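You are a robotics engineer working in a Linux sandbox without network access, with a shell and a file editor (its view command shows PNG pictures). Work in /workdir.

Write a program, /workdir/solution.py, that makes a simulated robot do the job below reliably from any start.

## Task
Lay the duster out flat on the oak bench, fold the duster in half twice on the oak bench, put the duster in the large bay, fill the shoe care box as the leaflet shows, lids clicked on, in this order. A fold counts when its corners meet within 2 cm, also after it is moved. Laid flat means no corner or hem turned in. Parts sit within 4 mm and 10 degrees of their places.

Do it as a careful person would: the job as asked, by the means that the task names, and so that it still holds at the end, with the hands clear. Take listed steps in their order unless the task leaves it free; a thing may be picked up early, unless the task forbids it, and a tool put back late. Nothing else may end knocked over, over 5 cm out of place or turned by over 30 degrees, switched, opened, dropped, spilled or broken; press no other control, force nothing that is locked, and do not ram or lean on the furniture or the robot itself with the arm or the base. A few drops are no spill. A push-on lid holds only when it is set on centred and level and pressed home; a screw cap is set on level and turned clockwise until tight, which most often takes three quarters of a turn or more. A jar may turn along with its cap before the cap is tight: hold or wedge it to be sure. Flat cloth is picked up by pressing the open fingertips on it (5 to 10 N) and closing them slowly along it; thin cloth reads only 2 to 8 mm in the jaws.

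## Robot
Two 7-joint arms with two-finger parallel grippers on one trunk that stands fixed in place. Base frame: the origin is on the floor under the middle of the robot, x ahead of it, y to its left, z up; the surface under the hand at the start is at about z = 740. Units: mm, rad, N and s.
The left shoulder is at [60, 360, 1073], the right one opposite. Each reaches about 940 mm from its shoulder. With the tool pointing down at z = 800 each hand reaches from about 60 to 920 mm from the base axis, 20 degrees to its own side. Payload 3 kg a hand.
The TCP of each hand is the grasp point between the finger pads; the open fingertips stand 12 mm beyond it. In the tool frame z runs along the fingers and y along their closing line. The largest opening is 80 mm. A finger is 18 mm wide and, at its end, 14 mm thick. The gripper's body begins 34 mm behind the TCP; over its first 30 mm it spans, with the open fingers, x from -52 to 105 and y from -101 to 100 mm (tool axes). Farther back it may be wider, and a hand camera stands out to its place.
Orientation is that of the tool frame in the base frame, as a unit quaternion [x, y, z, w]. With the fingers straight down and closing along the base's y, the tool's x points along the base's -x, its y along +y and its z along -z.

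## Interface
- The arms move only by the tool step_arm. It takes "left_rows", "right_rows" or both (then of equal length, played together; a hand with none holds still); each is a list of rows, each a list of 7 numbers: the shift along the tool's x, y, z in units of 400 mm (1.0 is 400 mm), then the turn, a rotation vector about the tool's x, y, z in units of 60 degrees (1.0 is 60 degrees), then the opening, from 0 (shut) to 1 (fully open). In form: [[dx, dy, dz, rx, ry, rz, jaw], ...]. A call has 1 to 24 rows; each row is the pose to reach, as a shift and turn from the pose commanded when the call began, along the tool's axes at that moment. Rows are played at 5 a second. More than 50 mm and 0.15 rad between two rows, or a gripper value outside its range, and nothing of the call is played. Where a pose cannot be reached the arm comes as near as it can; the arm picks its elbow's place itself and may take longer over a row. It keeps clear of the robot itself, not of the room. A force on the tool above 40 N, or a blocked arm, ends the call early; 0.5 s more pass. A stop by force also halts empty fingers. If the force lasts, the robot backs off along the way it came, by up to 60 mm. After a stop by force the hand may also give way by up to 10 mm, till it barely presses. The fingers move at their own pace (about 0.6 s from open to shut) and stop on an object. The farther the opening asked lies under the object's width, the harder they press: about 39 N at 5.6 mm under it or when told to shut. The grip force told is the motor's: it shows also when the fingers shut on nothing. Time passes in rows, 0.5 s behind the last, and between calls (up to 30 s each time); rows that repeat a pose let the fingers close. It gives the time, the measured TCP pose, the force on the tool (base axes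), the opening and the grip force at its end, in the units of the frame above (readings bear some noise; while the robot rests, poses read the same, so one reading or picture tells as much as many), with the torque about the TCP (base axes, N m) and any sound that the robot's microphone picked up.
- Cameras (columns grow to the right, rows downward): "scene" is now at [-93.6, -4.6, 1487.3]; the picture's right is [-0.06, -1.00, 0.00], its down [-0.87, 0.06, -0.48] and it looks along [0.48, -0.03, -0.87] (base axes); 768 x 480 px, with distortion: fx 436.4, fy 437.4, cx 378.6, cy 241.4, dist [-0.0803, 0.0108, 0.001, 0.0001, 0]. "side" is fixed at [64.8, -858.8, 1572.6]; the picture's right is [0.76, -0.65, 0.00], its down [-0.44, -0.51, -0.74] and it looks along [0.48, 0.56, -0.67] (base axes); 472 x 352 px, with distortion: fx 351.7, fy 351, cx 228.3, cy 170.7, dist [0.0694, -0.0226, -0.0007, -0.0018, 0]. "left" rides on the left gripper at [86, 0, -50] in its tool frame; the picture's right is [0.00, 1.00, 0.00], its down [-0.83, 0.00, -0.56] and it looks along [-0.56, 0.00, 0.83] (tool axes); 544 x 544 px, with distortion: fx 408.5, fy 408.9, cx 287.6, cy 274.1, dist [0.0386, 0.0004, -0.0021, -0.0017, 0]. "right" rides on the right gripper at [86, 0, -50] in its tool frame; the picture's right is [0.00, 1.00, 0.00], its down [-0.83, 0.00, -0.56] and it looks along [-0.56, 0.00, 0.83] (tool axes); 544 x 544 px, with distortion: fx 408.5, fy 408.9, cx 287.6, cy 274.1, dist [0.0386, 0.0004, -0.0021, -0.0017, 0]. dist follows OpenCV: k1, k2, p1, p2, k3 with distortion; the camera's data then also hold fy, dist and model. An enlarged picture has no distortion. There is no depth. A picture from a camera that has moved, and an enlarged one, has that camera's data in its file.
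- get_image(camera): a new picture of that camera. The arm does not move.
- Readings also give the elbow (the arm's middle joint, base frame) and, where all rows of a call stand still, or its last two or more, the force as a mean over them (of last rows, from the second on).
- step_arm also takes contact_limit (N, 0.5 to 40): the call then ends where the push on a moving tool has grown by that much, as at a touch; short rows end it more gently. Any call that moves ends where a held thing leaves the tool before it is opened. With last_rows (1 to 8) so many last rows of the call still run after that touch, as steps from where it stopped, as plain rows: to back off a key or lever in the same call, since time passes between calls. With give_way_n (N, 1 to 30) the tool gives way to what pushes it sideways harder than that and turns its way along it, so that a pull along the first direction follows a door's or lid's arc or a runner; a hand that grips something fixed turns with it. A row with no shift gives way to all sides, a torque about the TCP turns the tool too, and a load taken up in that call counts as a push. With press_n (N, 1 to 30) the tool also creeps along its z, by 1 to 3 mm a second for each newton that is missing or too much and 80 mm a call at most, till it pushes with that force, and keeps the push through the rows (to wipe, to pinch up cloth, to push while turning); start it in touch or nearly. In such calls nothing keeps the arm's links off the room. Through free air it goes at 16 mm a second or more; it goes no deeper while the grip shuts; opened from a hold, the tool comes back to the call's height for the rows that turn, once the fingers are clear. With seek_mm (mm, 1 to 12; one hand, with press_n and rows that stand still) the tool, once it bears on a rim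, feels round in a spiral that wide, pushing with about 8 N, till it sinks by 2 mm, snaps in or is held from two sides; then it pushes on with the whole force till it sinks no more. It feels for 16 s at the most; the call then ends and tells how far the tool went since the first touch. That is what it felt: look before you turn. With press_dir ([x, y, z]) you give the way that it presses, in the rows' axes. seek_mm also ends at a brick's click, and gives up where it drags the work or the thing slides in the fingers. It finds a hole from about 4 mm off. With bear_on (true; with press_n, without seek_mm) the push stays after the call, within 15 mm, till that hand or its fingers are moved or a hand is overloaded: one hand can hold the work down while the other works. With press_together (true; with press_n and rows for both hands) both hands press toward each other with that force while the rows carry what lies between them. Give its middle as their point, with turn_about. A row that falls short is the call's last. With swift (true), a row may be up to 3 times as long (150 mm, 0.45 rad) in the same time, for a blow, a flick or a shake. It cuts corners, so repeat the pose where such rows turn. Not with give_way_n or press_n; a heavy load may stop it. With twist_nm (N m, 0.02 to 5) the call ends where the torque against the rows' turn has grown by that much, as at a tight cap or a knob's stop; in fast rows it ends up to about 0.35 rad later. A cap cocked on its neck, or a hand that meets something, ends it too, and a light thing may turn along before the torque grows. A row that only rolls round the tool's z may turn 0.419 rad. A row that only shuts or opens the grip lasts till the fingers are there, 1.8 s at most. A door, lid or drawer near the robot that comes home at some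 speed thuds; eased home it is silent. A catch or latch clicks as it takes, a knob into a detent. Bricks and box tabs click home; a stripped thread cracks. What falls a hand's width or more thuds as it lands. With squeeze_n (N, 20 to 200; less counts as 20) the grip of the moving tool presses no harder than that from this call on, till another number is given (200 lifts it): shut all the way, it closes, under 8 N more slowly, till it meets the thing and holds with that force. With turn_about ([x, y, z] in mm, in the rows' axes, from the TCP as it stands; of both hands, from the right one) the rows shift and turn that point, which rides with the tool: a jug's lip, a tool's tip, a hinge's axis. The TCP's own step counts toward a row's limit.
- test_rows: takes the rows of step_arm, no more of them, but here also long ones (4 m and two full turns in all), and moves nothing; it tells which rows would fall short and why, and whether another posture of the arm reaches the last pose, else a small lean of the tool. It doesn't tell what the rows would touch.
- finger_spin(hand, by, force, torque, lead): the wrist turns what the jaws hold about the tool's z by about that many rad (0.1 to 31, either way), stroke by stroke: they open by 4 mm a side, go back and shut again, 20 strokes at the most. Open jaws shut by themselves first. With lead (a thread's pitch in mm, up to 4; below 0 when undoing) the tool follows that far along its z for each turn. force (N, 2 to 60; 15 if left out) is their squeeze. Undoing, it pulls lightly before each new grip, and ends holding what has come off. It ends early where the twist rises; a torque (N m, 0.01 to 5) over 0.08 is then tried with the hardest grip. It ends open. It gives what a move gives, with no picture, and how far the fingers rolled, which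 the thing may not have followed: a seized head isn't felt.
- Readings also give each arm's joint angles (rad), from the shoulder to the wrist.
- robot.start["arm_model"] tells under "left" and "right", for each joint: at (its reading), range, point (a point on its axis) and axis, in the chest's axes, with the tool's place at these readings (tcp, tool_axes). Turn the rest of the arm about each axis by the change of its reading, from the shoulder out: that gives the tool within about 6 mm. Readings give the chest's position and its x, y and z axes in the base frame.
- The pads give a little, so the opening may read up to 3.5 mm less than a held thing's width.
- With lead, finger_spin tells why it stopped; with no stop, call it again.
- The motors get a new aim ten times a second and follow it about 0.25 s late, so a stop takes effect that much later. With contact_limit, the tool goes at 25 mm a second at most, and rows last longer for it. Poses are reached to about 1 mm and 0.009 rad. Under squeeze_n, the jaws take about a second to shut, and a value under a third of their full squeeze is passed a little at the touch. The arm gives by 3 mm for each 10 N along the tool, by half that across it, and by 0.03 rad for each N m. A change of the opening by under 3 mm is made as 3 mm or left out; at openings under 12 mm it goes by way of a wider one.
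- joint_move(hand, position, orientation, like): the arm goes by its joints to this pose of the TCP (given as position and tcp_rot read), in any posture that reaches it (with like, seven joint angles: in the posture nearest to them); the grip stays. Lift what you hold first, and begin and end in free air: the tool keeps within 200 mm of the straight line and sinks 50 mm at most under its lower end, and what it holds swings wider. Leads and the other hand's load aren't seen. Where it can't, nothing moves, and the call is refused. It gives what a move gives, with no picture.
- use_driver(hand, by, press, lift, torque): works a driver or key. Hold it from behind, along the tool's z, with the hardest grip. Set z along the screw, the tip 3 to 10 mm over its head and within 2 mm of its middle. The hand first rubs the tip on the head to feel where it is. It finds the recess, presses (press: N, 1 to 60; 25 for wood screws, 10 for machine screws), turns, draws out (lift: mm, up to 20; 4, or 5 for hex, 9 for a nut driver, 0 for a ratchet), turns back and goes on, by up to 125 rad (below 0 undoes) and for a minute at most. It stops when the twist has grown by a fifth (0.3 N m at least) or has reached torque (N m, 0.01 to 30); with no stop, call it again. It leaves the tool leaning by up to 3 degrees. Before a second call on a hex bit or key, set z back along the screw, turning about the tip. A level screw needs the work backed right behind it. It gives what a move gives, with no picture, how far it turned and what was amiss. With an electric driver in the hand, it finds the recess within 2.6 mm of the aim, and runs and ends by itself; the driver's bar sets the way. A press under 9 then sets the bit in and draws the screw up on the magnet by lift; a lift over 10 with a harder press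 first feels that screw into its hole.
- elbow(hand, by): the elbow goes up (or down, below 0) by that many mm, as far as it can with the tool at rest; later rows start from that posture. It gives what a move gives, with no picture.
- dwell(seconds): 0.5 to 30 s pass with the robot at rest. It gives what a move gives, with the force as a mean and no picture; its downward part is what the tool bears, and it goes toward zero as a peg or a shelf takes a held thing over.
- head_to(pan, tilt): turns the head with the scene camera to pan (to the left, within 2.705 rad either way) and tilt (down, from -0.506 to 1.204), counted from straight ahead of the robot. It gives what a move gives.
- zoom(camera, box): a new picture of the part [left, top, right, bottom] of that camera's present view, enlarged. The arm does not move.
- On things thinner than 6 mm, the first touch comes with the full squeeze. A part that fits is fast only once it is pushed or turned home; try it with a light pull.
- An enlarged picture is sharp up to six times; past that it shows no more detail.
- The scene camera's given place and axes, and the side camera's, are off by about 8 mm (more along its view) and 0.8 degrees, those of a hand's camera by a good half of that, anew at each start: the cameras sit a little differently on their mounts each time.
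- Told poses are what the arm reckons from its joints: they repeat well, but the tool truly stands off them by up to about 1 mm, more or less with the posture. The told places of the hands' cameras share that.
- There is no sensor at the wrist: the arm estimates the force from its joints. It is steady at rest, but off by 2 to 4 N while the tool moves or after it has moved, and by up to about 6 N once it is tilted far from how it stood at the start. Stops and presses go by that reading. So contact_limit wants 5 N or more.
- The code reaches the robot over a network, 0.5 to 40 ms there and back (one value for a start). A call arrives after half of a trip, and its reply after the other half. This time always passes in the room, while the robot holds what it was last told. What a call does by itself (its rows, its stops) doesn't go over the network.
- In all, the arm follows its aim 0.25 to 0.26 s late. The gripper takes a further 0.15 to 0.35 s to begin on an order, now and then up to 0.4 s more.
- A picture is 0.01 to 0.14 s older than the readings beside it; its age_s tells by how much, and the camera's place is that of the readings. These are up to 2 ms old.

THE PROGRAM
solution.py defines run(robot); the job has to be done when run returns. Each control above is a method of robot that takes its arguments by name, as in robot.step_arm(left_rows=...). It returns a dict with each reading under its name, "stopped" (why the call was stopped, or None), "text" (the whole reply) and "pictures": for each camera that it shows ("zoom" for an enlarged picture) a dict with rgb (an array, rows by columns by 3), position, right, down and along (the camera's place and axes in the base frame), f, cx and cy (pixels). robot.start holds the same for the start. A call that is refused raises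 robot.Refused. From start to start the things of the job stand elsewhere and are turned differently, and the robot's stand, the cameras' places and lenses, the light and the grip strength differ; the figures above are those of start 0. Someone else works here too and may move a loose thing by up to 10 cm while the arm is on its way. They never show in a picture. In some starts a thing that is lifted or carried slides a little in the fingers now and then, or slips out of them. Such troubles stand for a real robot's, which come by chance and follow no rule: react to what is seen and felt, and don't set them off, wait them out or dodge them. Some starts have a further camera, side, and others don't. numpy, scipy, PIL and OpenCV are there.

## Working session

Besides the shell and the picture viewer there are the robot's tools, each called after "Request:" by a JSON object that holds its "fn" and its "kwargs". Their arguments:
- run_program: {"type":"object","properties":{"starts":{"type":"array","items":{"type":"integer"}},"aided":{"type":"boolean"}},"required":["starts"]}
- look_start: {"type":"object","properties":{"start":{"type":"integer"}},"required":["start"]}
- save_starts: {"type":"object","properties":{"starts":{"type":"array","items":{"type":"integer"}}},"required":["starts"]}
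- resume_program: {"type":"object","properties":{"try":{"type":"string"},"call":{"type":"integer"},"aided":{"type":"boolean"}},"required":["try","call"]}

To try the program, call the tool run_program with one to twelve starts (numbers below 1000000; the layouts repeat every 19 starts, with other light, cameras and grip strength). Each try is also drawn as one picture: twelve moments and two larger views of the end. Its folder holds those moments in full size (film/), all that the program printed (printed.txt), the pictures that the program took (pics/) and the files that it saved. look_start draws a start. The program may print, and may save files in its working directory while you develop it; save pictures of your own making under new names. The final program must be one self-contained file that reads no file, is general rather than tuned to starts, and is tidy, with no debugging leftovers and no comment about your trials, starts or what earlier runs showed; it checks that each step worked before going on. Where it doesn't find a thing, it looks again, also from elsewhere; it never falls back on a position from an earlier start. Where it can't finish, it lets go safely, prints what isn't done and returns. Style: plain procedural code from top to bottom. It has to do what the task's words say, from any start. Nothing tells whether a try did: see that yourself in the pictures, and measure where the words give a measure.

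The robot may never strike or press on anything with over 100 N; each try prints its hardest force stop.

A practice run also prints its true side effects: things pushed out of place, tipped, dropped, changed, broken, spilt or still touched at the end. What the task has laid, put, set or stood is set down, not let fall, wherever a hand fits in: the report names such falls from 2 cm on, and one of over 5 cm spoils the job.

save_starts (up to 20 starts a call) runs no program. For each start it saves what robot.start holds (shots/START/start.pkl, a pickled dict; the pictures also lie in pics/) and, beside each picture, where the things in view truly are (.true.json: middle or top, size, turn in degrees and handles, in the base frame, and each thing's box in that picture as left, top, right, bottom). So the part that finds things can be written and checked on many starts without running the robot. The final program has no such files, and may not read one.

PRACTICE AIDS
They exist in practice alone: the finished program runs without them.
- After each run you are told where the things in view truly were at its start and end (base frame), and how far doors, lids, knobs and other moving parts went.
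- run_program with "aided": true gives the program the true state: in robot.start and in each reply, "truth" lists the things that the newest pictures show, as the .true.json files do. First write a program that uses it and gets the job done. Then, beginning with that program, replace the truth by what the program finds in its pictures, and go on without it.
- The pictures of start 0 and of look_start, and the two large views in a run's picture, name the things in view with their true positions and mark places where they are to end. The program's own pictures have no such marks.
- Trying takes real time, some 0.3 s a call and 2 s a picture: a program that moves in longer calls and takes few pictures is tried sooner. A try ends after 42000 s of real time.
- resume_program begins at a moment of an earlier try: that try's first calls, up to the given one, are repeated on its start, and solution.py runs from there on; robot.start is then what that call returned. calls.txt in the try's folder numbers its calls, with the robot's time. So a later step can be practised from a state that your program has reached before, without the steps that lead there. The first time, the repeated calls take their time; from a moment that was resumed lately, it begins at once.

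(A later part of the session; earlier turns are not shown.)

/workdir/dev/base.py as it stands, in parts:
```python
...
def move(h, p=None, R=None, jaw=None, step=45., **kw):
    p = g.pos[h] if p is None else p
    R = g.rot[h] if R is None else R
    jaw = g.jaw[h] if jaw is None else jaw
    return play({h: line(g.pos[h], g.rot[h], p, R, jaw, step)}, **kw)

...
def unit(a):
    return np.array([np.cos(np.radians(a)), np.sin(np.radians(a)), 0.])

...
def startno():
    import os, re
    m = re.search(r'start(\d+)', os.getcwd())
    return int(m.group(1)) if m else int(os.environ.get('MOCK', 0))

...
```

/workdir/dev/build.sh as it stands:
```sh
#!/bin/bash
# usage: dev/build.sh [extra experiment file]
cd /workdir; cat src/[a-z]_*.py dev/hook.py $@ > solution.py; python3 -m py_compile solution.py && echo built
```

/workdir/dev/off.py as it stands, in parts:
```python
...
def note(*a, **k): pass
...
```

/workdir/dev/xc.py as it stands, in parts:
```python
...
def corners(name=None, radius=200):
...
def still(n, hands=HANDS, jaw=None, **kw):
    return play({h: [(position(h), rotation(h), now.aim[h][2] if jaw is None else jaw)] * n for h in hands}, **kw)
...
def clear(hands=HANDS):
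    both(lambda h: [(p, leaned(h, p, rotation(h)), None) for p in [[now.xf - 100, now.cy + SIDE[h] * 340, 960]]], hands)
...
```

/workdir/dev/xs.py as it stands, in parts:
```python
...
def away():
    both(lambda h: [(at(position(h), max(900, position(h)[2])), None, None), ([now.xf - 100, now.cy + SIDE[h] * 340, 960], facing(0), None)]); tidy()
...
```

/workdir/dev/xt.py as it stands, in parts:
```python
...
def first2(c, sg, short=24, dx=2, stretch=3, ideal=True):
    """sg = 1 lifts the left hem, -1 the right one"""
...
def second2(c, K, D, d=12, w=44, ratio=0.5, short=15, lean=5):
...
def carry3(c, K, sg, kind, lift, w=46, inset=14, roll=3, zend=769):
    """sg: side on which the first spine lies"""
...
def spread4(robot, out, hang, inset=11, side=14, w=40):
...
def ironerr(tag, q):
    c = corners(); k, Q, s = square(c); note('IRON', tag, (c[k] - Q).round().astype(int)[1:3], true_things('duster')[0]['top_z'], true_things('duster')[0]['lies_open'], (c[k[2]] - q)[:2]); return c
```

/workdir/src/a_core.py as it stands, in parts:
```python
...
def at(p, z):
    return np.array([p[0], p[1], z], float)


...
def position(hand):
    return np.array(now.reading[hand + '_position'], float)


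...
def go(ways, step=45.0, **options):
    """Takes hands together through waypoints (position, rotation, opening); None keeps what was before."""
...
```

```bash
cd /workdir && cat dev/xc.py dev/xs.py
```

```text
def start_here(robot):
    _begin(robot)
    for hand in HANDS:
        r = robot.start
        now.aim[hand] = (position(hand), rotation(hand), 0 if r[hand + '_gripper_force'] > 10 else min(80, r[hand + '_opening']))
def keep(name, pic):
    d = {k: v for k, v in pic.items() if isinstance(k, str)}; d['truth'] = _dev.truth
    pickle.dump(d, open(f'my_{name}.pkl', 'wb')); cv2.imwrite(f'my_{name}.png', pic['rgb'][:, :, ::-1])
def corners(name=None, radius=200):
    if not hasattr(now, 'view'):
        now.view = picture('scene'); d = true_things('duster')
        now.focus = d[0]['centre'] if d else [500, 0, 740]
    if name: keep(name, close_up(now.focus, radius))
    d = true_things('duster') if name else []
    for cam in ('scene', 'side', 'left', 'right'):
        if d: break
        try: picture(cam)
        except Exception: continue
        d = true_things('duster')
    c = np.array(d[0]['own_corners']); now.focus = d[0]['centre']
    note('CLOTH', name, c.astype(int), d[0]['lies_open'], d[0]['top_z'])
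    return c
def both(f, hands=HANDS, **kw): return go({h: f(h) for h in hands}, **kw)
def still(n, hands=HANDS, jaw=None, **kw):
    return play({h: [(position(h), rotation(h), now.aim[h][2] if jaw is None else jaw)] * n for h in hands}, **kw)
def status(tag, hands=HANDS):
    for h in hands: note(tag, h, position(h), 'F', now.reading[h + '_contact_force'], 'open', opening(h), now.reading[h + '_gripper_force'])
LAY = []
for B, bx, by, byaw, tr in [((645,-62),550,-412,-96,377),((745,-162),608,-490,-82,352),((745,38),679,-268,-98,355),((745,-62),629,-370,-105,354),((695,-12),599,-350,-97,331),((695,38),602,-311,-97,344),((645,-12),535,-346,-121,357),((645,-62),522,-345,-117,367),((645,-62),505,-391,-102,358),((695,38),609,-296,-121,366),((695,38),615,-304,-112,353),((645,-112),534,-382,-117,355),((645,-162),515,-475,-115,351),((695,-62),607,-409,-86,343),((645,-62),560,-389,-91,361),((795,-12),664,-274,-112,365),((645,-62),519,-372,-97,347),((695,-12),593,-347,-99,340),((695,38),563,-268,-100,375)]:
    a = np.radians(byaw + 90)
    LAY.append((B[0], B[1], by + 160 * abs(np.sin(a)) + 105 * np.cos(a), B[1] + tr - 120, bx, by, byaw))
def order(c):
    """near-left, far-left, far-right, near-right"""
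    m = c.mean(0); return [int(np.argmax((c - m) @ unit(a))) for a in (135, 45, -45, -135)]
def flat(v): v = at(v, 0); return v / np.linalg.norm(v)
def pinch(where, hands, w=40., z=756, c=None, press=7):
    hands = list(hands)
    for k in range(3):
        c = corners() if k or c is None else c
        t = {h: where(c, h, 3 * k) for h in hands}
        go({h: [(at(p, 815), R, w), (at(p, z), R, w)] for h, (p, R) in t.items()})
        play({h: [(position(h), rotation(h), w)] * 3 + [(position(h), rotation(h), 0)] for h in t}, press_n=press, squeeze_n=60)
        status('pinch%d' % k, t)
        hands = [h for h in t if not 0.6 < opening(h) < 14]
        if not hands: return
        play({h: [(position(h) + dz * UP, rotation(h), w) for dz in (3, 3, 3, 30, 60)] for h in hands})
    raise Stuck('no pinch')
def release(hands, u, wipe, z, w=36):
    play({h: [(position(h), rotation(h), w)] * 2 + [(at(position(h) + u * wipe * j / 5, z), rotation(h), w) for j in (1, 2, 3, 4, 5) if wipe]
          + [(at(position(h) + u * wipe, z + dz), rotation(h), w) for dz in (20, 60, 100)] for h in hands})
def back(p, turn): return Rot.from_rotvec([0, np.arcsin(np.clip((380 - p[0]) / 210, 0, 0.65)), 0]) * turn
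def lay(yaw, span, zr=762):
    cy, edge, xf = now.cy, now.edge, now.xf
    up = {h: position(h) + 120 * UP for h in HANDS}; x0 = edge + 130
    both(lambda h: [(up[h], None, None), ([x0, cy + SIDE[h] * (span / 2 - 35), 1095], facing(yaw[h]), None), ([x0, cy + SIDE[h] * (span / 2 - 20), 1095], None, None)], step=38)
    both(lambda h: [([x0, cy + SIDE[h] * (span / 2 + 18), 1095], None, None)], step=10, contact_limit=7)
    hw = (position('left')[1] - position('right')[1]) / 2 - 3
    note('span', span, 2 * hw + 6, [opening(h) for h in HANDS], [now.reading[h + '_contact_force'] for h in HANDS])
    way = [(edge - 25, 1095), (edge - 25, 985), (edge + 30, 900), (edge + 110, 830), (xf - 60, 795), (xf, zr)]
    both(lambda h: [(p, back(p, facing(yaw[h])), None) for x, z in way for p in [[x, cy + SIDE[h] * hw, z]]], step=32)
    status('laid'); release(HANDS, unit(0), 0, zr)
def arc(T, R, peak=105., z1=763., n=16):
    paths = {h: [] for h in T}
    for h in T:
        for t in np.linspace(0, 1, n + 1)[1:]:
            p = position(h) + (T[h] - position(h)) * t; p[2] = 755 + (z1 - 755) * t + peak * max(0, np.sin(np.pi * t)) ** 0.9
            paths[h].append((p, R[h], 0))
    play(paths); note('folded', [opening(h) for h in T])
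def clear(hands=HANDS):
    both(lambda h: [(p, leaned(h, p, rotation(h)), None) for p in [[now.xf - 100, now.cy + SIDE[h] * 340, 960]]], hands)
def layout(robot):
    start_here(robot)
    Bx, By, yb, yt, bx, by, byaw = LAY[startno() % 19]
    now.cy = float(np.clip(globals().get("CY", 40), yb + 165, yt - 180)) if yt - yb > 345 else yt - 177
    now.edge, now.xf, now.box = Bx - 395, Bx - 90, np.array([bx, by, BENCH, byaw + 90.])
def spread(robot):
    layout(robot); _dev.truth = robot.start['truth']['things'] if isinstance(robot.start['truth'], dict) else robot.start['truth']
    c = np.array(true_things('duster')[0]['own_corners'])
    now.reading = robot.head_to(pan=0.0, tilt=0.9); park(*HANDS); corners()
    move('left', at(c[0], 900), facing(-127))
    pinch(lambda c, h, e: (c[0] - (11 + e) * unit(-37), facing(-127)), ['left'], w=40, c=c)
    go({'left': [(position('left') + 70 * UP, None, None), (at(c[3] + [130, 170, 0], 850), facing(-70), None)]}, step=35)
    c = corners('a'); move('right', at(c[3], 900), facing(8))
    pinch(lambda c, h, e: (c[3] - (11 + e) * unit(-82), facing(8)), ['right'], c=c)
    lay({'left': -45, 'right': 45}, 255); clear()
    now.focus = [now.xf - 130, now.cy, 740]
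    return corners('b', 230)
def relay(c, d):
    k = order(c); I = {'left': k[1], 'right': k[2]}
    def where(c, h, e):
        s = flat(c[I['left']] - c[I['right']]); u = unit(bearing(s) - 90)
        return c[I[h]] - (11 + e) * u - SIDE[h] * d * s, facing(-90 * SIDE[h])
    both(lambda h: [(at(where(c, h, 0)[0], 880), facing(-90 * SIDE[h]), None)])
    pinch(where, HANDS, c=c)
    lay({'left': -90, 'right': 90}, 295 - 2 * d); clear()
    return corners('c', 230)
def spreads(c): 
    p = [(i, j) for i in range(4) for j in range(i)]
    return 'xy %.0f 3d %.0f' % (max(apart(c[i], c[j]) for i, j in p), max(np.linalg.norm(c[i] - c[j]) for i, j in p))
def trial(ways):
    rows = {}
    for h, way in ways.items():
        back = rotation(h).inv(); rows[h + '_rows'] = []
        p0, v0 = position(h), split(h, rotation(h))
        for p, turn in way:
            p, v = np.array(p, float), split(h, turn)
            for t in (1 / 3, 2 / 3, 1):
                rows[h + '_rows'].append([*(back.apply(p0 + (p - p0) * t - position(h)) / 400).tolist(), *((back * joined(v0 + (v - v0) * t)).as_rotvec() / np.radians(60)).tolist(), 0.5])
            p0, v0 = p, v
    return now.robot.test_rows(**rows)['text']
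def pair(c, phi, half, z, lean=0):
    return {h: (at(c, z) + SIDE[h] * half * unit(phi), facing(phi + 90 + 90 * SIDE[h], lean)) for h in HANDS}
def zipped(*poses): return {h: [p[h] for p in poses] for h in HANDS}
def code(t): return '.' if 'every row is in reach' in t else 'M' if 'other arm' in t else 'r'
def push_pinch(hand, p, R, u, w, z, n=6, lead=1, press=7):
    """closes with the inner finger (on the side of u) standing still"""
    go({hand: [(at(p, 815), R, w), (at(p, z), R, w)]})
    q = position(hand)
    play({hand: [(q, R, w)] * 3 + [(q + u * w / 2 * np.clip((j - lead) / n, 0, 1), R, w * max(0, 1 - j / n)) for j in range(1, n + lead + 1)]}, press_n=press, squeeze_n=60)
    status('pushpinch', [hand])
DRAPE = [(215, 902), (178, 874), (135, 850), (80, 815), (30, 782), (0, 764)]
def drape(end, phi, v, lean):
    half = apart(position('left'), position('right')) / 2
    up = {h: (at(position(h), 925), rotation(h)) for h in HANDS}; mid = (position('left') + position('right')) / 2
    phi0 = bearing(position('left') - position('right'))
    poses = [up] + [pair(mid + (end - DRAPE[0][0] * v - mid) * t, phi0 + (phi - phi0) * t, half, 925, lean * t) for t in ((.25, .5, .75, 1) if abs(phi - phi0) > 20 else (1,))]
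    go({h: [(*p[h], None) for p in poses] for h in HANDS}, step=35)
    yield
    go({h: [(*pair(end - d * v, phi, half, z, lean)[h], None) for d, z in DRAPE] for h in HANDS}, step=22)
    status('draped'); release(HANDS, v, 0, 764, 30)
    yield
def rolled(R, u, deg):
    """lowers the finger on the side of u"""
    return Rot.from_rotvec(np.cross(UP, u) * np.radians(deg)) * R
def creep_pinch(t, u, w, z, press=7, step=5.):
    """t: hand -> (p, R); u points outward; the inner finger stands still"""
    go({h: [(at(p, 815), R, w), (at(p, z), R, w)] for h, (p, R) in t.items()})
    paths = {}
    for h, (p, R) in t.items():
        q = position(h); path = [(q, R, w)] * 3; n = min(9, int(round((w - 12) / step)))
        for j in np.linspace(w, 12, n + 1)[1:]:
            path += [(path[-1][0], R, j), (q - u * (w - j) / 2, R, j)]
        paths[h] = path + [(path[-1][0], R, 0)]
    if not play(paths, press_n=press, squeeze_n=60): still(2, list(t), jaw=0, squeeze_n=60)
    status('creep', t)
def iron(hands, u, z):
    q = {h: position(h) for h in hands}
    go({h: [(at(q[h] + 4 * u, z + 24), None, 0), (at(q[h] + 2 * u, z + 14), None, 0)] for h in hands})
    go({h: [(at(q[h] - 7 * u, z), None, 0)] for h in hands}, step=4)
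    still(3, hands, press_n=7); status('ironed', hands)
    go({h: [(position(h) + 60 * UP, None, 40)] for h in hands})
LAYIT = [(0, 1030), (60, 1000), (130, 945), (200, 890), (245, 865)]
def sfold(end, phi, I, J, tag, lean=0, short=4, z1=761):
    half = apart(position('left'), position('right')) / 2 - 1; u = unit(phi - 90); s = unit(phi)
    mid = (position('left') + position('right')) / 2; phi0 = bearing(position('left') - position('right'))
    top = end + 45 * u
    def P(c, ph, z, l):
        return {h: (p, back(p, R) if abs(ph - 90) < 20 else R) for h, (p, R) in pair(c, ph, half, z, l).items()}
    poses = [P(mid, phi0, 830, 0), P(mid - [70, 0, 0], phi0, 950, 0), P(mid - [70, 0, 0], phi0, 1045, 0)]; mid = mid - [70, 0, 0]
    poses += [P(mid + (top - mid) * t, phi0 + (phi - phi0) * t, 1045, lean * t) for t in ((.25, .5, .75, 1) if abs(phi - phi0) > 20 else (1,))]
    ok = go({h: [(*p[h], None) for p in poses] for h in HANDS}, step=35); still(3)
    c = corners(tag + 'h', 230); note('hang', ok, [opening(h) for h in HANDS])
    ok = go({h: [(*P(top - d * u, phi, z, lean)[h], None) for d, z in LAYIT + [(190, 862), (140, 848)]] for h in HANDS}, step=25)
    c = corners(tag + 'l', 230); keep(tag + 'L', picture('left')); keep(tag + 'R', picture('right'))
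    free = {h: c[J[h]].mean(0) for h in J}; held = {h: c[I[h]].mean(0) - position(h) for h in I}
    note('free', ok, {h: (c[J[h]] - end).round().tolist() for h in J}, 'held', {h: _fmt(held[h]) for h in I})
    goal = {h: free[h] - (held[h] @ s) * s - short * u for h in J}
    if len(J) == 2: m = (goal['left'] + goal['right']) / 2; phi2 = wrap(bearing(goal['left'] - goal['right']), phi)
    else: h, = J; m = goal[h] - SIDE[h] * half * s; phi2 = phi
    mid = (position('left') + position('right')) / 2; D = apart(m, mid)
    poses = [P(mid + (m - mid) * t, phi + (phi2 - phi) * t, z1 + (848 - z1) * np.sin(np.pi / 2 * (1 - t)) ** 0.9, lean) for t in np.linspace(0, 1, 9)[1:]]
    go({h: [(*p[h], 0) for p in poses] for h in HANDS}); status('down')
    play({h: [(position(h), rotation(h), 36)] * 2 + [(position(h) + dz * UP, rotation(h), 36) for dz in (15, 30)] for h in HANDS})
    return u
def lay1(hl):
    lay({'left': hl, 'right': 45}, 255)
def spread2(robot, hl):
    layout(robot); _dev.truth = robot.start['truth']['things'] if isinstance(robot.start['truth'], dict) else robot.start['truth']
    c = np.array(true_things('duster')[0]['own_corners'])
    now.reading = robot.head_to(pan=0.0, tilt=0.9); park(*HANDS); corners()
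    move('left', at(c[0], 900), facing(-127))
    pinch(lambda c, h, e: (c[0] - (11 + e) * unit(-37), facing(-127)), ['left'], w=40, c=c)
    go({'left': [(position('left') + 70 * UP, None, None), (at(c[3] + [130, 170, 0], 850), facing(-70), None)]}, step=35)
    c = corners(); move('right', at(c[3], 900), facing(8))
    pinch(lambda c, h, e: (c[3] - (11 + e) * unit(-82), facing(8)), ['right'], c=c)
    lay1(hl); clear()
    now.focus = [now.xf - 130, now.cy, 740]
    return corners('b', 230)
def carry(kind, c, u1, K=None, w=46, roll=3, off=0):
    """packet: second spine near, open side towards u1"""
    q = np.array(true_things('duster')[0]['corners']); k = order(q); hand = 'right'; bay = placed(BAY, now.box)[0]; mid = q.mean(0)
    a = bearing(q[k[0]] - q[k[3]]) - 90; sg = np.sign(u1[1])
    if kind == 'spine': m, out, reach, inset, w, roll = (q[k[0]] + q[k[3]]) / 2 + off * unit(a - 90), a + 180, 75, w / 2 - 9, w, roll
    if kind == 'centre': m, out, reach, inset, w, roll = q[k[3] if sg > 0 else k[0]], a + 180 + 45 * sg, 106, 20, 54, 3
    if kind == 'corners': m, out, reach, inset, w, roll = c.mean(0), a + 45 * sg, 106, 17, 60, 4
    u = unit(out); R = facing(wrap(out + 90, 50, 180))
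    goal = now.box[3] - (90 if kind == 'spine' else 135); v = unit(goal); turn = wrap(goal - out)
    h0 = min((out + 90 + 180 * j for j in range(-3, 3)), key=lambda x: max(abs(x - 40), abs(x + turn - 40))); R = facing(h0); R2 = facing(h0 + turn)
    note('carry', kind, out, h0, h0 + turn)
    move(hand, at(m, 880), R); creep_pinch({hand: (m - inset * u, rolled(R, u, roll))}, u, w, 763)
    c1 = corners('j', 160); note('DRAG', (c1 - c)[K].round().astype(int)); keep('j1', picture(hand))
    L = 2 * reach; end = bay + (reach - 15) * v + off * unit(goal + 90); hi = 790 + L - 20
    go({hand: [(at(position(hand) - 30 * u, 830), R, None), (at(position(hand) - 50 * u, hi), None, None)]}, step=25); corners('k', 160)
    go({hand: [(at(end - (L + 10) * v, hi), R2, None)] + [(at(end - f * L * v, 769 + g * (hi - 769)), None, None) for f, g in ((.67, .8), (.37, .53), (.13, .24), (0, 0))]}, step=25)
    status('set', [hand]); release([hand], v, 0, 769, 30); now.focus = bay
    go({hand: [(at(bay, 930), facing(now.box[3]), 80)]}); keep('m1', picture(hand)); park(hand); c = corners('m', 160)
    note('END', kind, spreads(c), rel(placed(c, [0, 0, 0, out - goal]), K), placed(np.array(true_things('duster')[0]['corners']) - bay, [0, 0, 0, -now.box[3]]).astype(int))
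def tidy():
    for h in HANDS:
        j = now.reading[h + '_joint angles']
        if abs(j[2]) > 0.6:
            note('joints', h, j)
            try: now.reading = now.robot.joint_move(hand=h, position=position(h).tolist(), orientation=rotation(h).as_quat().tolist(), like=[0, 0, 0, 2.2, 0, 1, 0])
            except Exception as e: note('refused', e)
            note('joints2', h, now.reading[h + '_joint angles'])
def away():
    both(lambda h: [(at(position(h), max(900, position(h)[2])), None, None), ([now.xf - 100, now.cy + SIDE[h] * 340, 960], facing(0), None)]); tidy()
def press_on(spots, z, jaw=0):
    go({h: [(at(p, z + 28), None, jaw), (at(p, z + 16), None, jaw)] for h, p in spots.items()})
    go({h: [(at(p, z), None, jaw)] for h, p in spots.items()}, step=8)
    still(3, list(spots), press_n=7); status('pressed', spots)
    go({h: [(position(h) + 50 * UP, None, None)] for h in spots})
def flap(c, short=27):
    k = order(c); far, near = ('right', 'left') if now.cy < 0 else ('left', 'right'); S = {far: 1, near: -1}
    I = {far: k[1], near: k[0]}; J = {far: k[2], near: k[3]}
    s = flat(c[k[1]] - c[k[0]]); u = unit(bearing(s) - 90); R = {h: facing(bearing(s)) for h in HANDS}
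    where = lambda c, h, e: (c[I[h]] + (11 + e) * u - 14 * S[h] * s, R[h])
    both(lambda h: [(at(where(c, h, 0)[0], 880), R[h], 40)])
    for h in HANDS: keep('c' + h[0], picture(h))
    pinch(where, HANDS, c=c); c = corners('d', 230)
    s = flat(c[k[2]] - c[k[3]]); u = unit(bearing(s) - 90); half = apart(position('left'), position('right')) / 2; m = (c[k[2]] + c[k[3]]) / 2
    arc({h: m - short * u + half * S[h] * s for h in HANDS}, {h: facing(bearing(s)) for h in HANDS}, z1=761)
    release(HANDS, u, 50, 759)
    return [I[far], J[far], I[near], J[near]], far, near
def rel(c, K): return (c[K[:3]] - c[K[3]]).round().astype(int)
def second(c, K, d=14, roll=2, short=8, w=44):
    held, free = K[:2], K[2:]; D = 'right'
    u = flat(c[K[1]] - c[K[3]]); s = unit(bearing(u) + 90); R = {h: facing(bearing(u) - 90 * SIDE[h]) for h in HANDS}
    t = {h: (c[held].mean(0) - 12 * u + (d if h == D else 130) * s, rolled(R[h], u, roll)) for h in HANDS}
    both(lambda h: [(at(t[h][0], 880), R[h], w)])
    for h in HANDS: keep('f' + h[0], picture(h))
    creep_pinch(t, u, w, 758)
    c1 = corners('g', 200); note('DRAG', (c1 - c)[K].round().astype(int))
    sfold(at([now.xf - 25, now.cy], 0), 90, {D: held}, {D: free}, 'h', z1=764, short=short)
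def variant():
    f = '/workdir/dev/queue.json'; q = json.load(open(f)); json.dump(q[1:], open(f, 'w')); return q[0]
def finish(hands):
    for _ in range(1):
        if all(now.reading[h + '_gripper_force'] > 25 for h in hands): break
        still(2, hands, jaw=0, squeeze_n=60)
    status('shut', hands)
def carry2(c, K, side, how, lift, w=46, inset=14, roll=3, off=0, zend=769):
    q = np.array(true_things('duster')[0]['corners']); k = order(q); q = q[k]; hand = 'right'; bay = placed(BAY, now.box)[0]; mid = q.mean(0)
    a = bearing(q[0] - q[3]) - 90
    out = a + {'A': 180, 'B': 90, 'C': 0, 'D': -90, 'AB': 135, 'CD': -45}[side]; u = unit(out); t = unit(out + 90); diag = len(side) == 2
    reach = max((p - mid) @ u for p in (c if side in ('C', 'D', 'CD') else q))
    m = mid + reach * u + (((c.mean(0) if side == 'CD' else q[0]) - mid) @ t if diag else off) * t
    goal = now.box[3] - (135 if diag else 90); v = unit(goal); turn = wrap(goal - out)
    h0 = min((out + 90 + 180 * j for j in range(-3, 3)), key=lambda x: max(abs(x - 40), abs(x + turn - 40))); R = facing(h0); R2 = facing(h0 + turn)
    move(hand, at(m, 880), R); p = m - inset * u
    if how == 'creep': creep_pinch({hand: (p, rolled(R, u, roll))}, u, w, 763)
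    else:
        go({hand: [(at(p, 815), rolled(R, u, roll), w), (at(p, 763), None, w)]})
        play({hand: [(position(hand), rotation(hand), w)] * 3 + [(position(hand), rotation(hand), 0)]}, press_n=7, squeeze_n=60)
    finish([hand]); c1 = corners('j', 160); note('DRAG', (c1 - c)[K].round().astype(int)); keep('j1', picture(hand))
    end = bay + ((position(hand) - mid) @ u + 10) * v + ((position(hand) - mid) @ t) * unit(goal + 90); L = 2 * reach; hi = 740 + lift
    go({hand: [(at(position(hand) - 0.2 * min(lift, 200) * u, hi), R, None)]}, step=25); corners('k', 160)
    go({hand: [(at(end - (L + 50) * v, hi), R2, None), (at(end - L * v, hi), None, None)] + [(at(end - f * L * v, zend + g * (hi - zend)), None, None) for f, g in ((.67, .85),)]}, step=25)
    corners('l', 180)
    go({hand: [(at(end - f * L * v, zend + g * (hi - zend)), None, None) for f, g in ((.37, .6), (.13, .27), (0, 0))]}, step=25)
    now.focus = bay; c2 = corners(); note('HELD', rel(placed(c2, [0, 0, 0, out - goal]), K))
    release([hand], v, 0, zend, 30)
    go({hand: [(at(bay, 930), facing(now.box[3]), 80)]}); keep('m1', picture(hand)); park(hand); c2 = corners('m', 160)
    note('END', side, spreads(c2), rel(placed(c2, [0, 0, 0, out - goal]), K), 'change', rel(placed(c2, [0, 0, 0, out - goal]), K) - rel(c, K))

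def square(c):
    """ideal corners from the two near ones"""
    k = order(c); q = c[k].copy(); s = unit(bearing(q[0] - q[3]) - 90); q[1] = q[0] + 293 * s; q[2] = q[3] + 293 * s
    return k, q, s
def first(c, kind, short, dx, stretch):
    k, q, s = square(c); u = unit(bearing(s) - 90); far, near = ('right', 'left') if now.cy < 0 else ('left', 'right'); S = {far: 1, near: -1}
    note('square', (c[k] - q).round().astype(int)[1:3])
    lean = 8; i0, i1, j0, j1 = (0, 1, 3, 2) if kind == 'F' else (3, 2, 0, 1); inward = u if kind == 'F' else -u
    R = {h: facing(bearing(s) + (180 if h == far and 0 else 0)) for h in HANDS}; I = {far: k[i1], near: k[i0]}
    where = lambda c, h, e: (c[I[h]] + (11 + e) * inward - 14 * S[h] * s, R[h])
    both(lambda h: [(at(where(c, h, 0)[0], 880), R[h], 40)]); pinch(where, HANDS, c=c); c = corners('d', 230)
    half = apart(position('left'), position('right')) / 2 + stretch
    def goal(c):
        t = flat(c[k[j0]] - (position(near) if 0 else c[k[j0]] - s))
        return c[k[j0]] + (146.5 + dx) * s
    if kind == 'F':
        m = goal(c); T = {h: m - (short + (4 if h == far else 0)) * u + half * S[h] * s for h in HANDS}
        arc(T, R, z1=761); release(HANDS, u, 50, 759)
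    else:
        mid = (position('left') + position('right')) / 2; top = at([mid[0], now.cy - 110], 0); s = unit(0); u = unit(-90); R = {h: facing(0) for h in HANDS}
        P = lambda c, z, s=s: {h: (at(c + half * S[h] * s, z), facing(bearing(s)), None) for h in HANDS}
        poses = [P(mid, 830), P(mid - 70 * u, 950), P(top, 1045)]
        go({h: [p[h] for p in poses] for h in HANDS}, step=35); still(2)
        poses = [P(top - d * u, z) for d, z in LAYIT + [(190, 862), (140, 848)]]
        go({h: [p[h] for p in poses] for h in HANDS}, step=25); c = corners('dl', 230)
        s = flat(c[k[j1]] - c[k[j0]]); m = goal(c) - short * u; mid = (position('left') + position('right')) / 2
        poses = [P(mid + (m - mid) * t, 761 + 87 * np.sin(np.pi / 2 * (1 - t)) ** 0.9, s) for t in np.linspace(0, 1, 9)[1:]]
        go({h: [p[h] for p in poses] for h in HANDS})
        play({h: [(position(h), rotation(h), 36)] * 2 + [(position(h) + dz * UP, rotation(h), 36) for dz in (15, 30)] for h in HANDS})
        press_on({h: position(h) + 2 * u for h in HANDS}, 757)
    return [k[i1], k[j1], k[i0], k[j0]]
```

```bash
cd /workdir && cat dev/xt.py dev/x11.py dev/x12.py
```

```text
def creep(t, u, w, z, press=7, step=5., ratio=0.5, last=12):
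    go({h: [(at(p, 815), R, w), (at(p, z), R, w)] for h, (p, R) in t.items()})
    q = {h: position(h) for h in t}; jaws = list(np.linspace(w, last, min(9, int(round((w - last) / step))) + 1)); lead = 3
    for attempt in range(4):
        paths = {}
        for h, (p, R) in t.items():
            z0 = position(h)[2]; path = [(position(h), R, jaws[0])] * lead
            for j in jaws[1:]: path += [(path[-1][0], R, j), (at(q[h] - u * (w - j) * ratio, z0), R, j)]
            paths[h] = path + [(path[-1][0], R, 0)] * 2
        if play(paths, press_n=press, squeeze_n=60): break
        done = max(0, (int(re.search(r'row (\d+)', now.reading['text']).group(1)) - lead + 1) // 2) if re.search(r'row (\d+)', now.reading['text']) else 0
        jaws = jaws[min(done, len(jaws) - 1):]; lead = 1
    status('creep', t)
def first2(c, sg, short=24, dx=2, stretch=3, ideal=True):
    """sg = 1 lifts the left hem, -1 the right one"""
    k, q, s = square(c); u = sg * unit(bearing(s) - 90); far, near = ('right', 'left') if now.cy < 0 else ('left', 'right'); S = {far: 1, near: -1}
    note('square', (c[k] - q).round().astype(int)[1:3])
    i0, i1, j0, j1 = (0, 1, 3, 2) if sg > 0 else (3, 2, 0, 1)
    R = {h: facing(bearing(s)) for h in HANDS}; I = {far: i1, near: i0}; Q = q if ideal else c[k]
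    where = lambda c, h, e: (Q[I[h]] + (11 + e) * u - 14 * S[h] * s, R[h])
    both(lambda h: [(at(where(c, h, 0)[0], 880), R[h], 40)]); pinch(where, HANDS, c=c); c = corners('d', 230)
    half = apart(position('left'), position('right')) / 2 + stretch; s = flat(c[k[j1]] - c[k[j0]]); u = sg * unit(bearing(s) - 90)
    m = c[k[j0]] + (146.5 + dx) * s; T = {h: m - short * u + half * S[h] * s for h in HANDS}
    arc(T, {h: facing(bearing(s)) for h in HANDS}, z1=761); release(HANDS, u, 50, 759)
    return [k[i1], k[j1], k[i0], k[j0]]
def second2(c, K, D, d=12, w=44, ratio=0.5, short=15, lean=5):
    held, free = K[:2], K[2:]
    u = flat(c[K[1]] - c[K[3]]); s = -SIDE[D] * unit(bearing(u) + 90); R = {h: facing(bearing(u) - 90 * SIDE[h], lean) for h in HANDS}
    t = {h: (c[held].mean(0) - (w / 2 - 10) * u + (d if h == D else d + 116 - (lean - 5) * 2) * s, rolled(R[h], u, 2)) for h in HANDS}
    both(lambda h: [(at(t[h][0], 880), R[h], w)])
    for h in HANDS: keep('f' + h[0], picture(h))
    creep(t, u, w, 758, ratio=ratio); c1 = corners('g', 200); note('DRAG', (c1 - c)[K].round().astype(int))
    sfold(at([now.xf - 25, now.cy], 0), 90, {D: held}, {D: free}, 'h', z1=764, short=short, lean=lean)
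    c = corners(); note('ERR2', spreads(c), rel(c, K), 'tcp', position(D) - c[K[3]]); keep('h2', picture(D)); q = {h: position(h) for h in HANDS}
    press_on({h: q[h] + 7 * unit(0) for h in HANDS}, 760); c = corners(); note('ERR2', spreads(c), rel(c, K)); keep('h3', picture(D))
def packet(c):
    """middle, bearing of the side of the second spine, for a packet that lies square to the robot"""
    q = np.array(true_things('duster')[0]['corners']); k = order(q); q = q[k]
    return q.mean(0), bearing(q[0] - q[3]) + 90
def slide(mid, goal, turn, hand='right', press=6, z=765):
    h0 = 25 - turn / 2
    go({hand: [(at(mid, 850), facing(h0), 80), (at(mid, z), None, 80)]}); p = position(hand)
    n = int(max(abs(turn) / 6, apart(mid, goal) / 18)) + 1; n = min(n, 20)
    play({hand: [(p, facing(h0), 80)] * 3 + [(p + at(goal - mid, 0) * t, facing(h0 + turn * min(1, t / 0.85)), 80) for t in np.arange(1, n + 1) / n]}, press_n=press)
    status('slid', [hand]); move(hand, position(hand) + 70 * UP)
def carry3(c, K, sg, kind, lift, w=46, inset=14, roll=3, zend=769):
    """sg: side on which the first spine lies"""
    hand = 'right'; mid, a = packet(c); yaw = now.box[3]; B = lambda x, y: placed([x, y, 0], now.box)[0]; r0 = rel(placed(c, [0, 0, 0, 180 - a]), K)
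    if kind == 'A': goal, a2, off, reach = B(-62, 205), yaw - 90, 0, 74
    else: a2 = yaw - 70 + 45 * sg * (1 if kind == 'centre' else -1); off = -45 * sg * (1 if kind == 'centre' else -1); goal = B(-120, 130) - 105 * unit(yaw - 70); reach = 103
    turn = wrap(a2 - a, 90); slide(mid, goal, turn); park(hand); now.focus = goal; c1 = corners('s', 160)
    q = np.array(true_things('duster')[0]['corners']); mid = q.mean(0); a3 = wrap(bearing(q[1] - q[0]), a2, 90)
    note('SLID', at(mid - goal, 0), a3 - a2, 'change', rel(placed(c1, [0, 0, 0, 180 - a3]), K) - r0)
    out = a3 + off; u = unit(out); reach = max((p - mid) @ u for p in q) - (3 if off else 0); R = facing(wrap(out + 90, 20, 180))
    move(hand, at(mid + reach * u, 880), R); creep({hand: (mid + (reach - inset) * u, rolled(R, u, roll))}, u, w, 763)
    c2 = corners('j', 160); note('DRAG', (c2 - c1)[K].round().astype(int)); hi = 740 + lift; p = position(hand); r = (p - mid) @ u + 10
    if kind == 'A':
        end = B(-62, -r); v = unit(yaw - 90); h = lambda o: facing(wrap(o + 90, 20, 180))
        go({hand: [(at(p + 10 * v, 790), h(yaw - 90), None), (at(B(-62, 105), hi), None, None), (at(B(-62, 50), hi), None, None)]}, step=22); corners('l', 180)
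        go({hand: [(at(B(-62, 5), 0.6 * hi + 0.4 * zend), None, None), (at(end - 20 * v, 0.27 * hi + 0.73 * zend), None, None), (at(end, zend), None, None)]}, step=22)
    else:
        v = unit(yaw - 45); end = B(-62, 0) + r * v; h = lambda o: facing(wrap(o + 90, 20, 180))
        go({hand: [(at(p + 10 * u, 790), R, None), (at(B(-108, 98), hi), None, None), (at(B(-85, 35), hi), h(yaw - 62), None)]}, step=22); corners('l', 180)
        go({hand: [(at(B(-58, -12), 0.7 * hi + 0.3 * zend), h(yaw - 50), None), (at(end - 30 * unit(yaw - 35), 0.3 * hi + 0.7 * zend), h(yaw - 42), None), (at(end, zend), None, None)]}, step=22)
    bay = B(-62, 0); now.focus = bay; note('held', opening(hand)); release([hand], v, 0, zend, 30)
    go({hand: [(at(bay, 930), facing(yaw), 80)]}); keep('m1', picture(hand)); park(hand); c2 = corners('m', 160)
    a4 = yaw - 90 if kind == 'A' else yaw - 45 - off; r1 = rel(placed(c2, [0, 0, 0, 180 - a4]), K)
    note('END', kind, lift, spreads(c2), r1, 'change', r1 - r0, 'at', placed(np.array(true_things('duster')[0]['corners']) - bay, [0, 0, 0, -yaw])[:, :2].astype(int))
CY = -60
def iron3(q, inward, outward):
    h = 'right'; u = unit(-42); ridge = q + 14 * u
    go({h: [(at(ridge + 4 * u, 790), None, 0), (at(ridge + 4 * u, 768), None, 0)]})
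    go({h: [(at(ridge + (4 - inward) * u, 754), None, 0)]}, step=4); p = position(h)
    play({h: [(p, rotation(h), 0)] * 3 + [(p + outward * t * u, rotation(h), 0) for t in (.25, .5, .75, 1, 1) if outward]}, press_n=6)
    move(h, position(h) + 70 * UP)
def spread3(robot, inward, outward):
    layout(robot); _dev.truth = robot.start['truth']['things'] if isinstance(robot.start['truth'], dict) else robot.start['truth']
    c = np.array(true_things('duster')[0]['own_corners'])
    now.reading = robot.head_to(pan=0.0, tilt=0.9); park(*HANDS); corners()
    move('left', at(c[0], 900), facing(-127))
    pinch(lambda c, h, e: (c[0] - (11 + e) * unit(-37), facing(-127)), ['left'], w=40, c=c)
    go({'left': [(position('left') + 70 * UP, None, None), (at(c[3] + [130, 170, 0], 850), facing(-70), None)]}, step=35)
    c = corners(); move('right', at(c[3], 900), facing(8))
    pinch(lambda c, h, e: (c[3] - (11 + e) * unit(-82), facing(8)), ['right'], c=c)
    lay1(68); q = position('right'); now.focus = [now.xf - 130, now.cy, 740]
    def err(tag):
        c = corners(); k, Q, s = square(c); note('IRON', tag, (c[k] - Q).round().astype(int)[1:3], true_things('duster')[0]['top_z'], c[k[2]] - q)
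    err('before'); iron3(q, inward, outward); clear(); c = corners('b', 230); err('after')
    return c
def spread4(robot, out, hang, inset=11, side=14, w=40):
    layout(robot); _dev.truth = robot.start['truth']['things'] if isinstance(robot.start['truth'], dict) else robot.start['truth']
    c = np.array(true_things('duster')[0]['own_corners'])
    now.reading = robot.head_to(pan=0.0, tilt=0.9); park(*HANDS); corners()
    move('left', at(c[0], 900), facing(-127))
    pinch(lambda c, h, e: (c[0] - (11 + e) * unit(-37), facing(-127)), ['left'], w=40, c=c)
    go({'left': [(position('left') + 70 * UP, None, None), (at(c[3] + [130, 170, 0], 850), facing(-70), None)]}, step=35)
    c0 = c; c = corners('a', 130); note('MOVED', c[3] - c0[3]); move('right', at(c[3], 900), facing(out + 90)); keep('a2', picture('right'))
    other = unit(-164 - out) if out != -82 else 0
    pinch(lambda c, h, e: (c[3] - (inset + e) * unit(out) - side * other, facing(out + 90)), ['right'], c=c, w=w)
    lay({'left': 68, 'right': hang}, 255); now.focus = [now.xf - 130, now.cy, 740]
def ironerr(tag, q):
    c = corners(); k, Q, s = square(c); note('IRON', tag, (c[k] - Q).round().astype(int)[1:3], true_things('duster')[0]['top_z'], true_things('duster')[0]['lies_open'], (c[k[2]] - q)[:2]); return c
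STARTS = [0, 2, 3, 6, 9, 12, 13, 15]
CY = 40
def main(robot):
    V = STARTS.index(startno()); inward, outward = [(16, 20), (24, 28), (4, 0), (16, 0)][V % 4]; lift = (80, 62)[(V + V // 4) % 2]; d = (13, 20)[V // 4]
    note('VARIANT', inward, outward, 'd', d, 'lift', lift)
    c = spread3(robot, inward, outward); away()
    K = first2(c, 1, short=20, dx=3); away(); c = corners('f', 200); note('ERR1', c[K[0]] - c[K[1]], c[K[2]] - c[K[3]])
    second2(c, K, 'right', d=d, ratio=0.55, lean=5 if d == 13 else 8)
    away(); c = corners('i', 160); carry3(c, K, 1, 'A', lift)
STARTS = [0, 2, 3, 6, 9, 12, 13, 15]
CY = 40
def main(robot):
    V = STARTS.index(startno()); out, hang, inset, w = [(-37, 90, 11, 40), (-37, 65, 11, 40), (-127, 0, 11, 40), (-82, 45, 22, 58)][V % 4]
    note('VARIANT', out, hang)
    spread4(robot, out, hang, inset, w=w); q = at(position('right'), 0); u = unit(hang - 90)
    c = ironerr('before', q); move('right', at(q, 900)); keep('b1', picture('right'))
    ridge = q + 8 * u; inward = (6, 14)[V // 4]
    go({'right': [(at(ridge + 3 * u, 790), None, 0), (at(ridge + 3 * u, 770), None, 0)]})
    go({'right': [(at(ridge + (3 - 0.6 * inward) * u, 764), None, 0), (at(ridge + (3 - inward) * u, 754), None, 0)]}, step=4); still(3, ['right'], press_n=6)
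    move('right', at(q, 900), jaw=60); keep('b2', picture('right')); clear(); corners('b', 230); ironerr('after', q)
```

```bash
cd /workdir
cat > dev/x13.py <<'E'
STARTS = [0, 2, 3, 6, 9, 12, 13, 15]
CY = 40
def iron4(hang=65, inward=10):
    q = at(position('right'), 0); u = unit(hang - 90); ridge = q + 8 * u
    go({'right': [(at(ridge + 3 * u, 790), None, 0), (at(ridge + 3 * u, 770), None, 0)]})
    go({'right': [(at(ridge + (3 - 0.6 * inward) * u, 764), None, 0), (at(ridge + (3 - inward) * u, 754), None, 0)]}, step=4); still(3, ['right'], press_n=6)
    move('right', at(q, 850), jaw=60); return q
def main(robot):
    V = STARTS.index(startno()); lift = (105, 125, 145, 125)[(V + V // 4) % 4]; d, lean = ((18, 10), (15, 8))[V % 2]
    note('VARIANT', 'd', d, 'lift', lift)
    spread4(robot, -37, 65); q = iron4(); clear(); c = corners('b', 230); ironerr('after', q); away()
    K = first2(c, 1, short=20, dx=3); away(); c = corners('f', 200); note('ERR1', c[K[0]] - c[K[1]], c[K[2]] - c[K[3]])
    second2(c, K, 'right', d=d, ratio=0.55, lean=lean)
    away(); c = corners('i', 160); carry3(c, K, 1, 'A', lift)
E
dev/build.sh dev/xc.py dev/xs.py dev/xt.py dev/x13.py && python3 dev/mock.py 0 && tail -5 /tmp/mockrun/log.txt | cut -c1-200; cat dev/lg.sh dev/stages.py dev/off.py dev/mock.py
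```

```text
built
0 ok 109.8
70|103 CLOTH l [[600,150,741],[310,150,741],[310,-140,741],[600,-140,741]] 0.27 789.0
71|105 held 2.5
76|110 CLOTH m [[600,150,741],[310,150,741],[310,-140,741],[600,-140,741]] 0.27 789.0
76|110 END A 105 xy 410 3d 410 [[319,-258,0],[30,-288,0],[288,30,0]] change [[29,-548,0],[-260,-288,0],[288,-260,0]] at [[52,564],[-235,533],[-205,245],[83,275]]
76|110 END real 0.90
#!/bin/bash
# usage: lg.sh run pattern [width]
for d in $(ls -d /workdir/runs/$1_start* | sort -V); do echo "== ${d##*_}"; grep -E "$2" $d/log.txt | sed -E 's/\.0+\b//g; s/^[0-9]*\|[0-9]* //' | cut -c1-${3:-170}; done
# usage: stages.py run starts(comma) names(comma) [cell px]
exec(open('/workdir/dev/off.py').read())
run, starts, names = sys.argv[1], sys.argv[2].split(','), sys.argv[3].split(','); W = int(sys.argv[4]) if len(sys.argv) > 4 else 300
ims = []
for k in starts:
    for n in names:
        f = f'runs/{run}_start{k}/my_{n}.pkl' if '_' not in k else f'runs/{k}/my_{n}.pkl'
        if not os.path.exists(f): ims.append(np.zeros((W, W, 3), np.uint8)); continue
        p = load(f); d = things(p, 'duster'); im = p['rgb'][:, :, ::-1].copy()
        if d and im.shape[0] != im.shape[1]:
            uv = project(p, np.array(d[0]['own_corners'] + d[0]['corners'])); (x0, y0), (x1, y1) = uv.min(0), uv.max(0)
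            s = int(max(x1 - x0, y1 - y0) + 50); im = cv2.getRectSubPix(im, (s, s), (float(x0 + x1) / 2, float(y0 + y1) / 2))
        im = cv2.resize(im, (W, W), interpolation=cv2.INTER_AREA if im.shape[0] > W else cv2.INTER_CUBIC)
        cv2.putText(im, f'{k[-10:]}:{n}', (3, 14), 0, 0.5, (255, 255, 0), 1, cv2.LINE_AA); ims.append(im)
mont('tmp/m.png', ims, int(sys.argv[5]) if len(sys.argv) > 5 else len(names), W)
import os, sys, glob, pickle, json, re, time
os.chdir('/workdir')
for _f in sorted(glob.glob('src/[a-e]_*.py')): exec(open(_f).read())
sys.path.insert(0,'dev'); from mont import mont
np.set_printoptions(precision=2, suppress=True, linewidth=200)
def note(*a, **k): pass
def load(f, mount=np.zeros(6)):
    if f.endswith('.pkl'): return aligned(pickle.load(open(f,'rb')), mount)
    f=glob.glob(f+'*.png')[0] if not f.endswith('.png') else f
    d=json.load(open(f[:-4]+'.json')); d['rgb']=cv2.imread(f)[:,:,::-1].copy()
    if os.path.exists(f[:-4]+'.true.json'): d['truth']=json.load(open(f[:-4]+'.true.json'))
    return aligned(d, mount)
def things(p,n): 
    t=p['truth']; t=t['things'] if isinstance(t,dict) else t
    return [x for x in t if x['name']==n]
def draw(pic, items, crop=None, k=2):
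    im=cv2.resize(pic['rgb'][:,:,::-1],None,fx=k,fy=k,interpolation=cv2.INTER_CUBIC); al=[]
    for model,pose in items:
        uv=(project(pic,placed(model[:,:3],pose))+.5)*k-.5; al.append(uv)
        for u,v in uv: cv2.circle(im,(int(round(u*8)),int(round(v*8))),9,(0,255,0),-1,cv2.LINE_AA,3)
    if crop:
        al=np.vstack(al); c=(al.min(0)+al.max(0))/2; s=int((al.max(0)-al.min(0)).max()+crop)
        im=cv2.getRectSubPix(im,(s,s),tuple(map(float,c)))
    return im
def radial(pic, pose, rs, blur=0.8):
    return np.array([np.sqrt(edge_strength(pic, ring(r,0,n=120), pose, blur)[0]).mean() for r in rs])
def peaks(xs, v): return [(round(float(xs[i]),2), round(float(v[i]),2)) for i in range(1,len(v)-1) if v[i]>v[i-1] and v[i]>=v[i+1] and v[i]>0.15]
NAME={'tin':'polish tin','lid':'polish lid','brush':'shining brush','dauber':'polish dauber'}
"""kinematic mock: catches python errors and row-limit violations only"""
import sys, os, pickle, json, runpy, numpy as np, copy
from scipy.spatial.transform import Rotation as Rot
class Refused(Exception): pass
class Mock:
    Refused = Refused
    def __init__(s, k):
        s.start = pickle.load(open(f'/workdir/shots/{k}/start.pkl','rb'))
        s.truth = json.load(open(f'/workdir/shots/{k}/pics/000_scene.true.json'))['things']
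        s.start['truth'] = s.truth
        s.st = {k:v for k,v in s.start.items() if k not in('pictures','arm_model')}
    def rep(s, pics={}):
        d = copy.deepcopy(s.st); d['pictures']=pics; d['text']=''
        for h in ('left','right'): d[h+'_mean force']=[0,0,0]
        return d
    def step_arm(s, left_rows=None, right_rows=None, **kw):
        if left_rows and right_rows: assert len(left_rows)==len(right_rows)
        for h,rows in (('left',left_rows),('right',right_rows)):
            if not rows: continue
            assert 1<=len(rows)<=24; json.dumps(rows); json.dumps(kw)
            a=np.array([[0]*7]+rows); k=3 if kw.get('swift') else 1
            assert (np.linalg.norm(np.diff(a[:,:3],axis=0),axis=1)*400<=50*k).all(), 'row too long'
            R=Rot.from_rotvec(a[:,3:6]*np.pi/3)
            assert ((R[:-1].inv()*R[1:]).magnitude()<=0.15*k).all(), 'turn too big'
            assert (a[:,6]>=0).all() and (a[:,6]<=1).all()
            R0=Rot.from_quat(s.st[h+'_tcp_rot'])
            s.st[h+'_position']=list(np.array(s.st[h+'_position'])+R0.apply(a[-1,:3]*400))
            s.st[h+'_tcp_rot']=list((R0*R[-1]).as_quat()); s.st[h+'_opening']=max(2.5,a[-1,6]*80); s.st[h+'_gripper_force']=40*(a[-1,6]==0)
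        s.st['time']+=len(left_rows or right_rows)*.2+.5
        return s.rep()
    def test_rows(s, **kw): return {'text':'every row is in reach','stopped':None}
    def flat(s):
        if s.st['time']>20:
            for t in s.truth:
                if t['name']=='duster': t['own_corners']=t['corners']=[[600,150,741],[310,150,741],[310,-140,741],[600,-140,741]]
    def get_image(s, camera): s.flat(); return {'stopped':None,'text':'','truth':s.truth,'pictures':{camera:s.start['pictures'][camera]}}
    def zoom(s, camera, box): json.dumps(box); s.flat(); return {'stopped':None,'text':'','truth':s.truth,'pictures':{'zoom':s.start['pictures'][camera]}}
    def head_to(s, pan, tilt): json.dumps([pan,tilt]); return s.rep()
    def dwell(s, seconds): return s.rep()
    def joint_move(s, **kw): json.dumps(kw); return s.rep()
    def elbow(s, hand, by): return s.rep()
os.makedirs('/tmp/mockrun',exist_ok=True); os.chdir('/tmp/mockrun')
for k in sys.argv[1:]:
    os.environ["MOCK"]=k; m=Mock(int(k)%19); runpy.run_path('/workdir/solution.py')['run'](m); print(k,'ok',round(m.st['time'],1))
```

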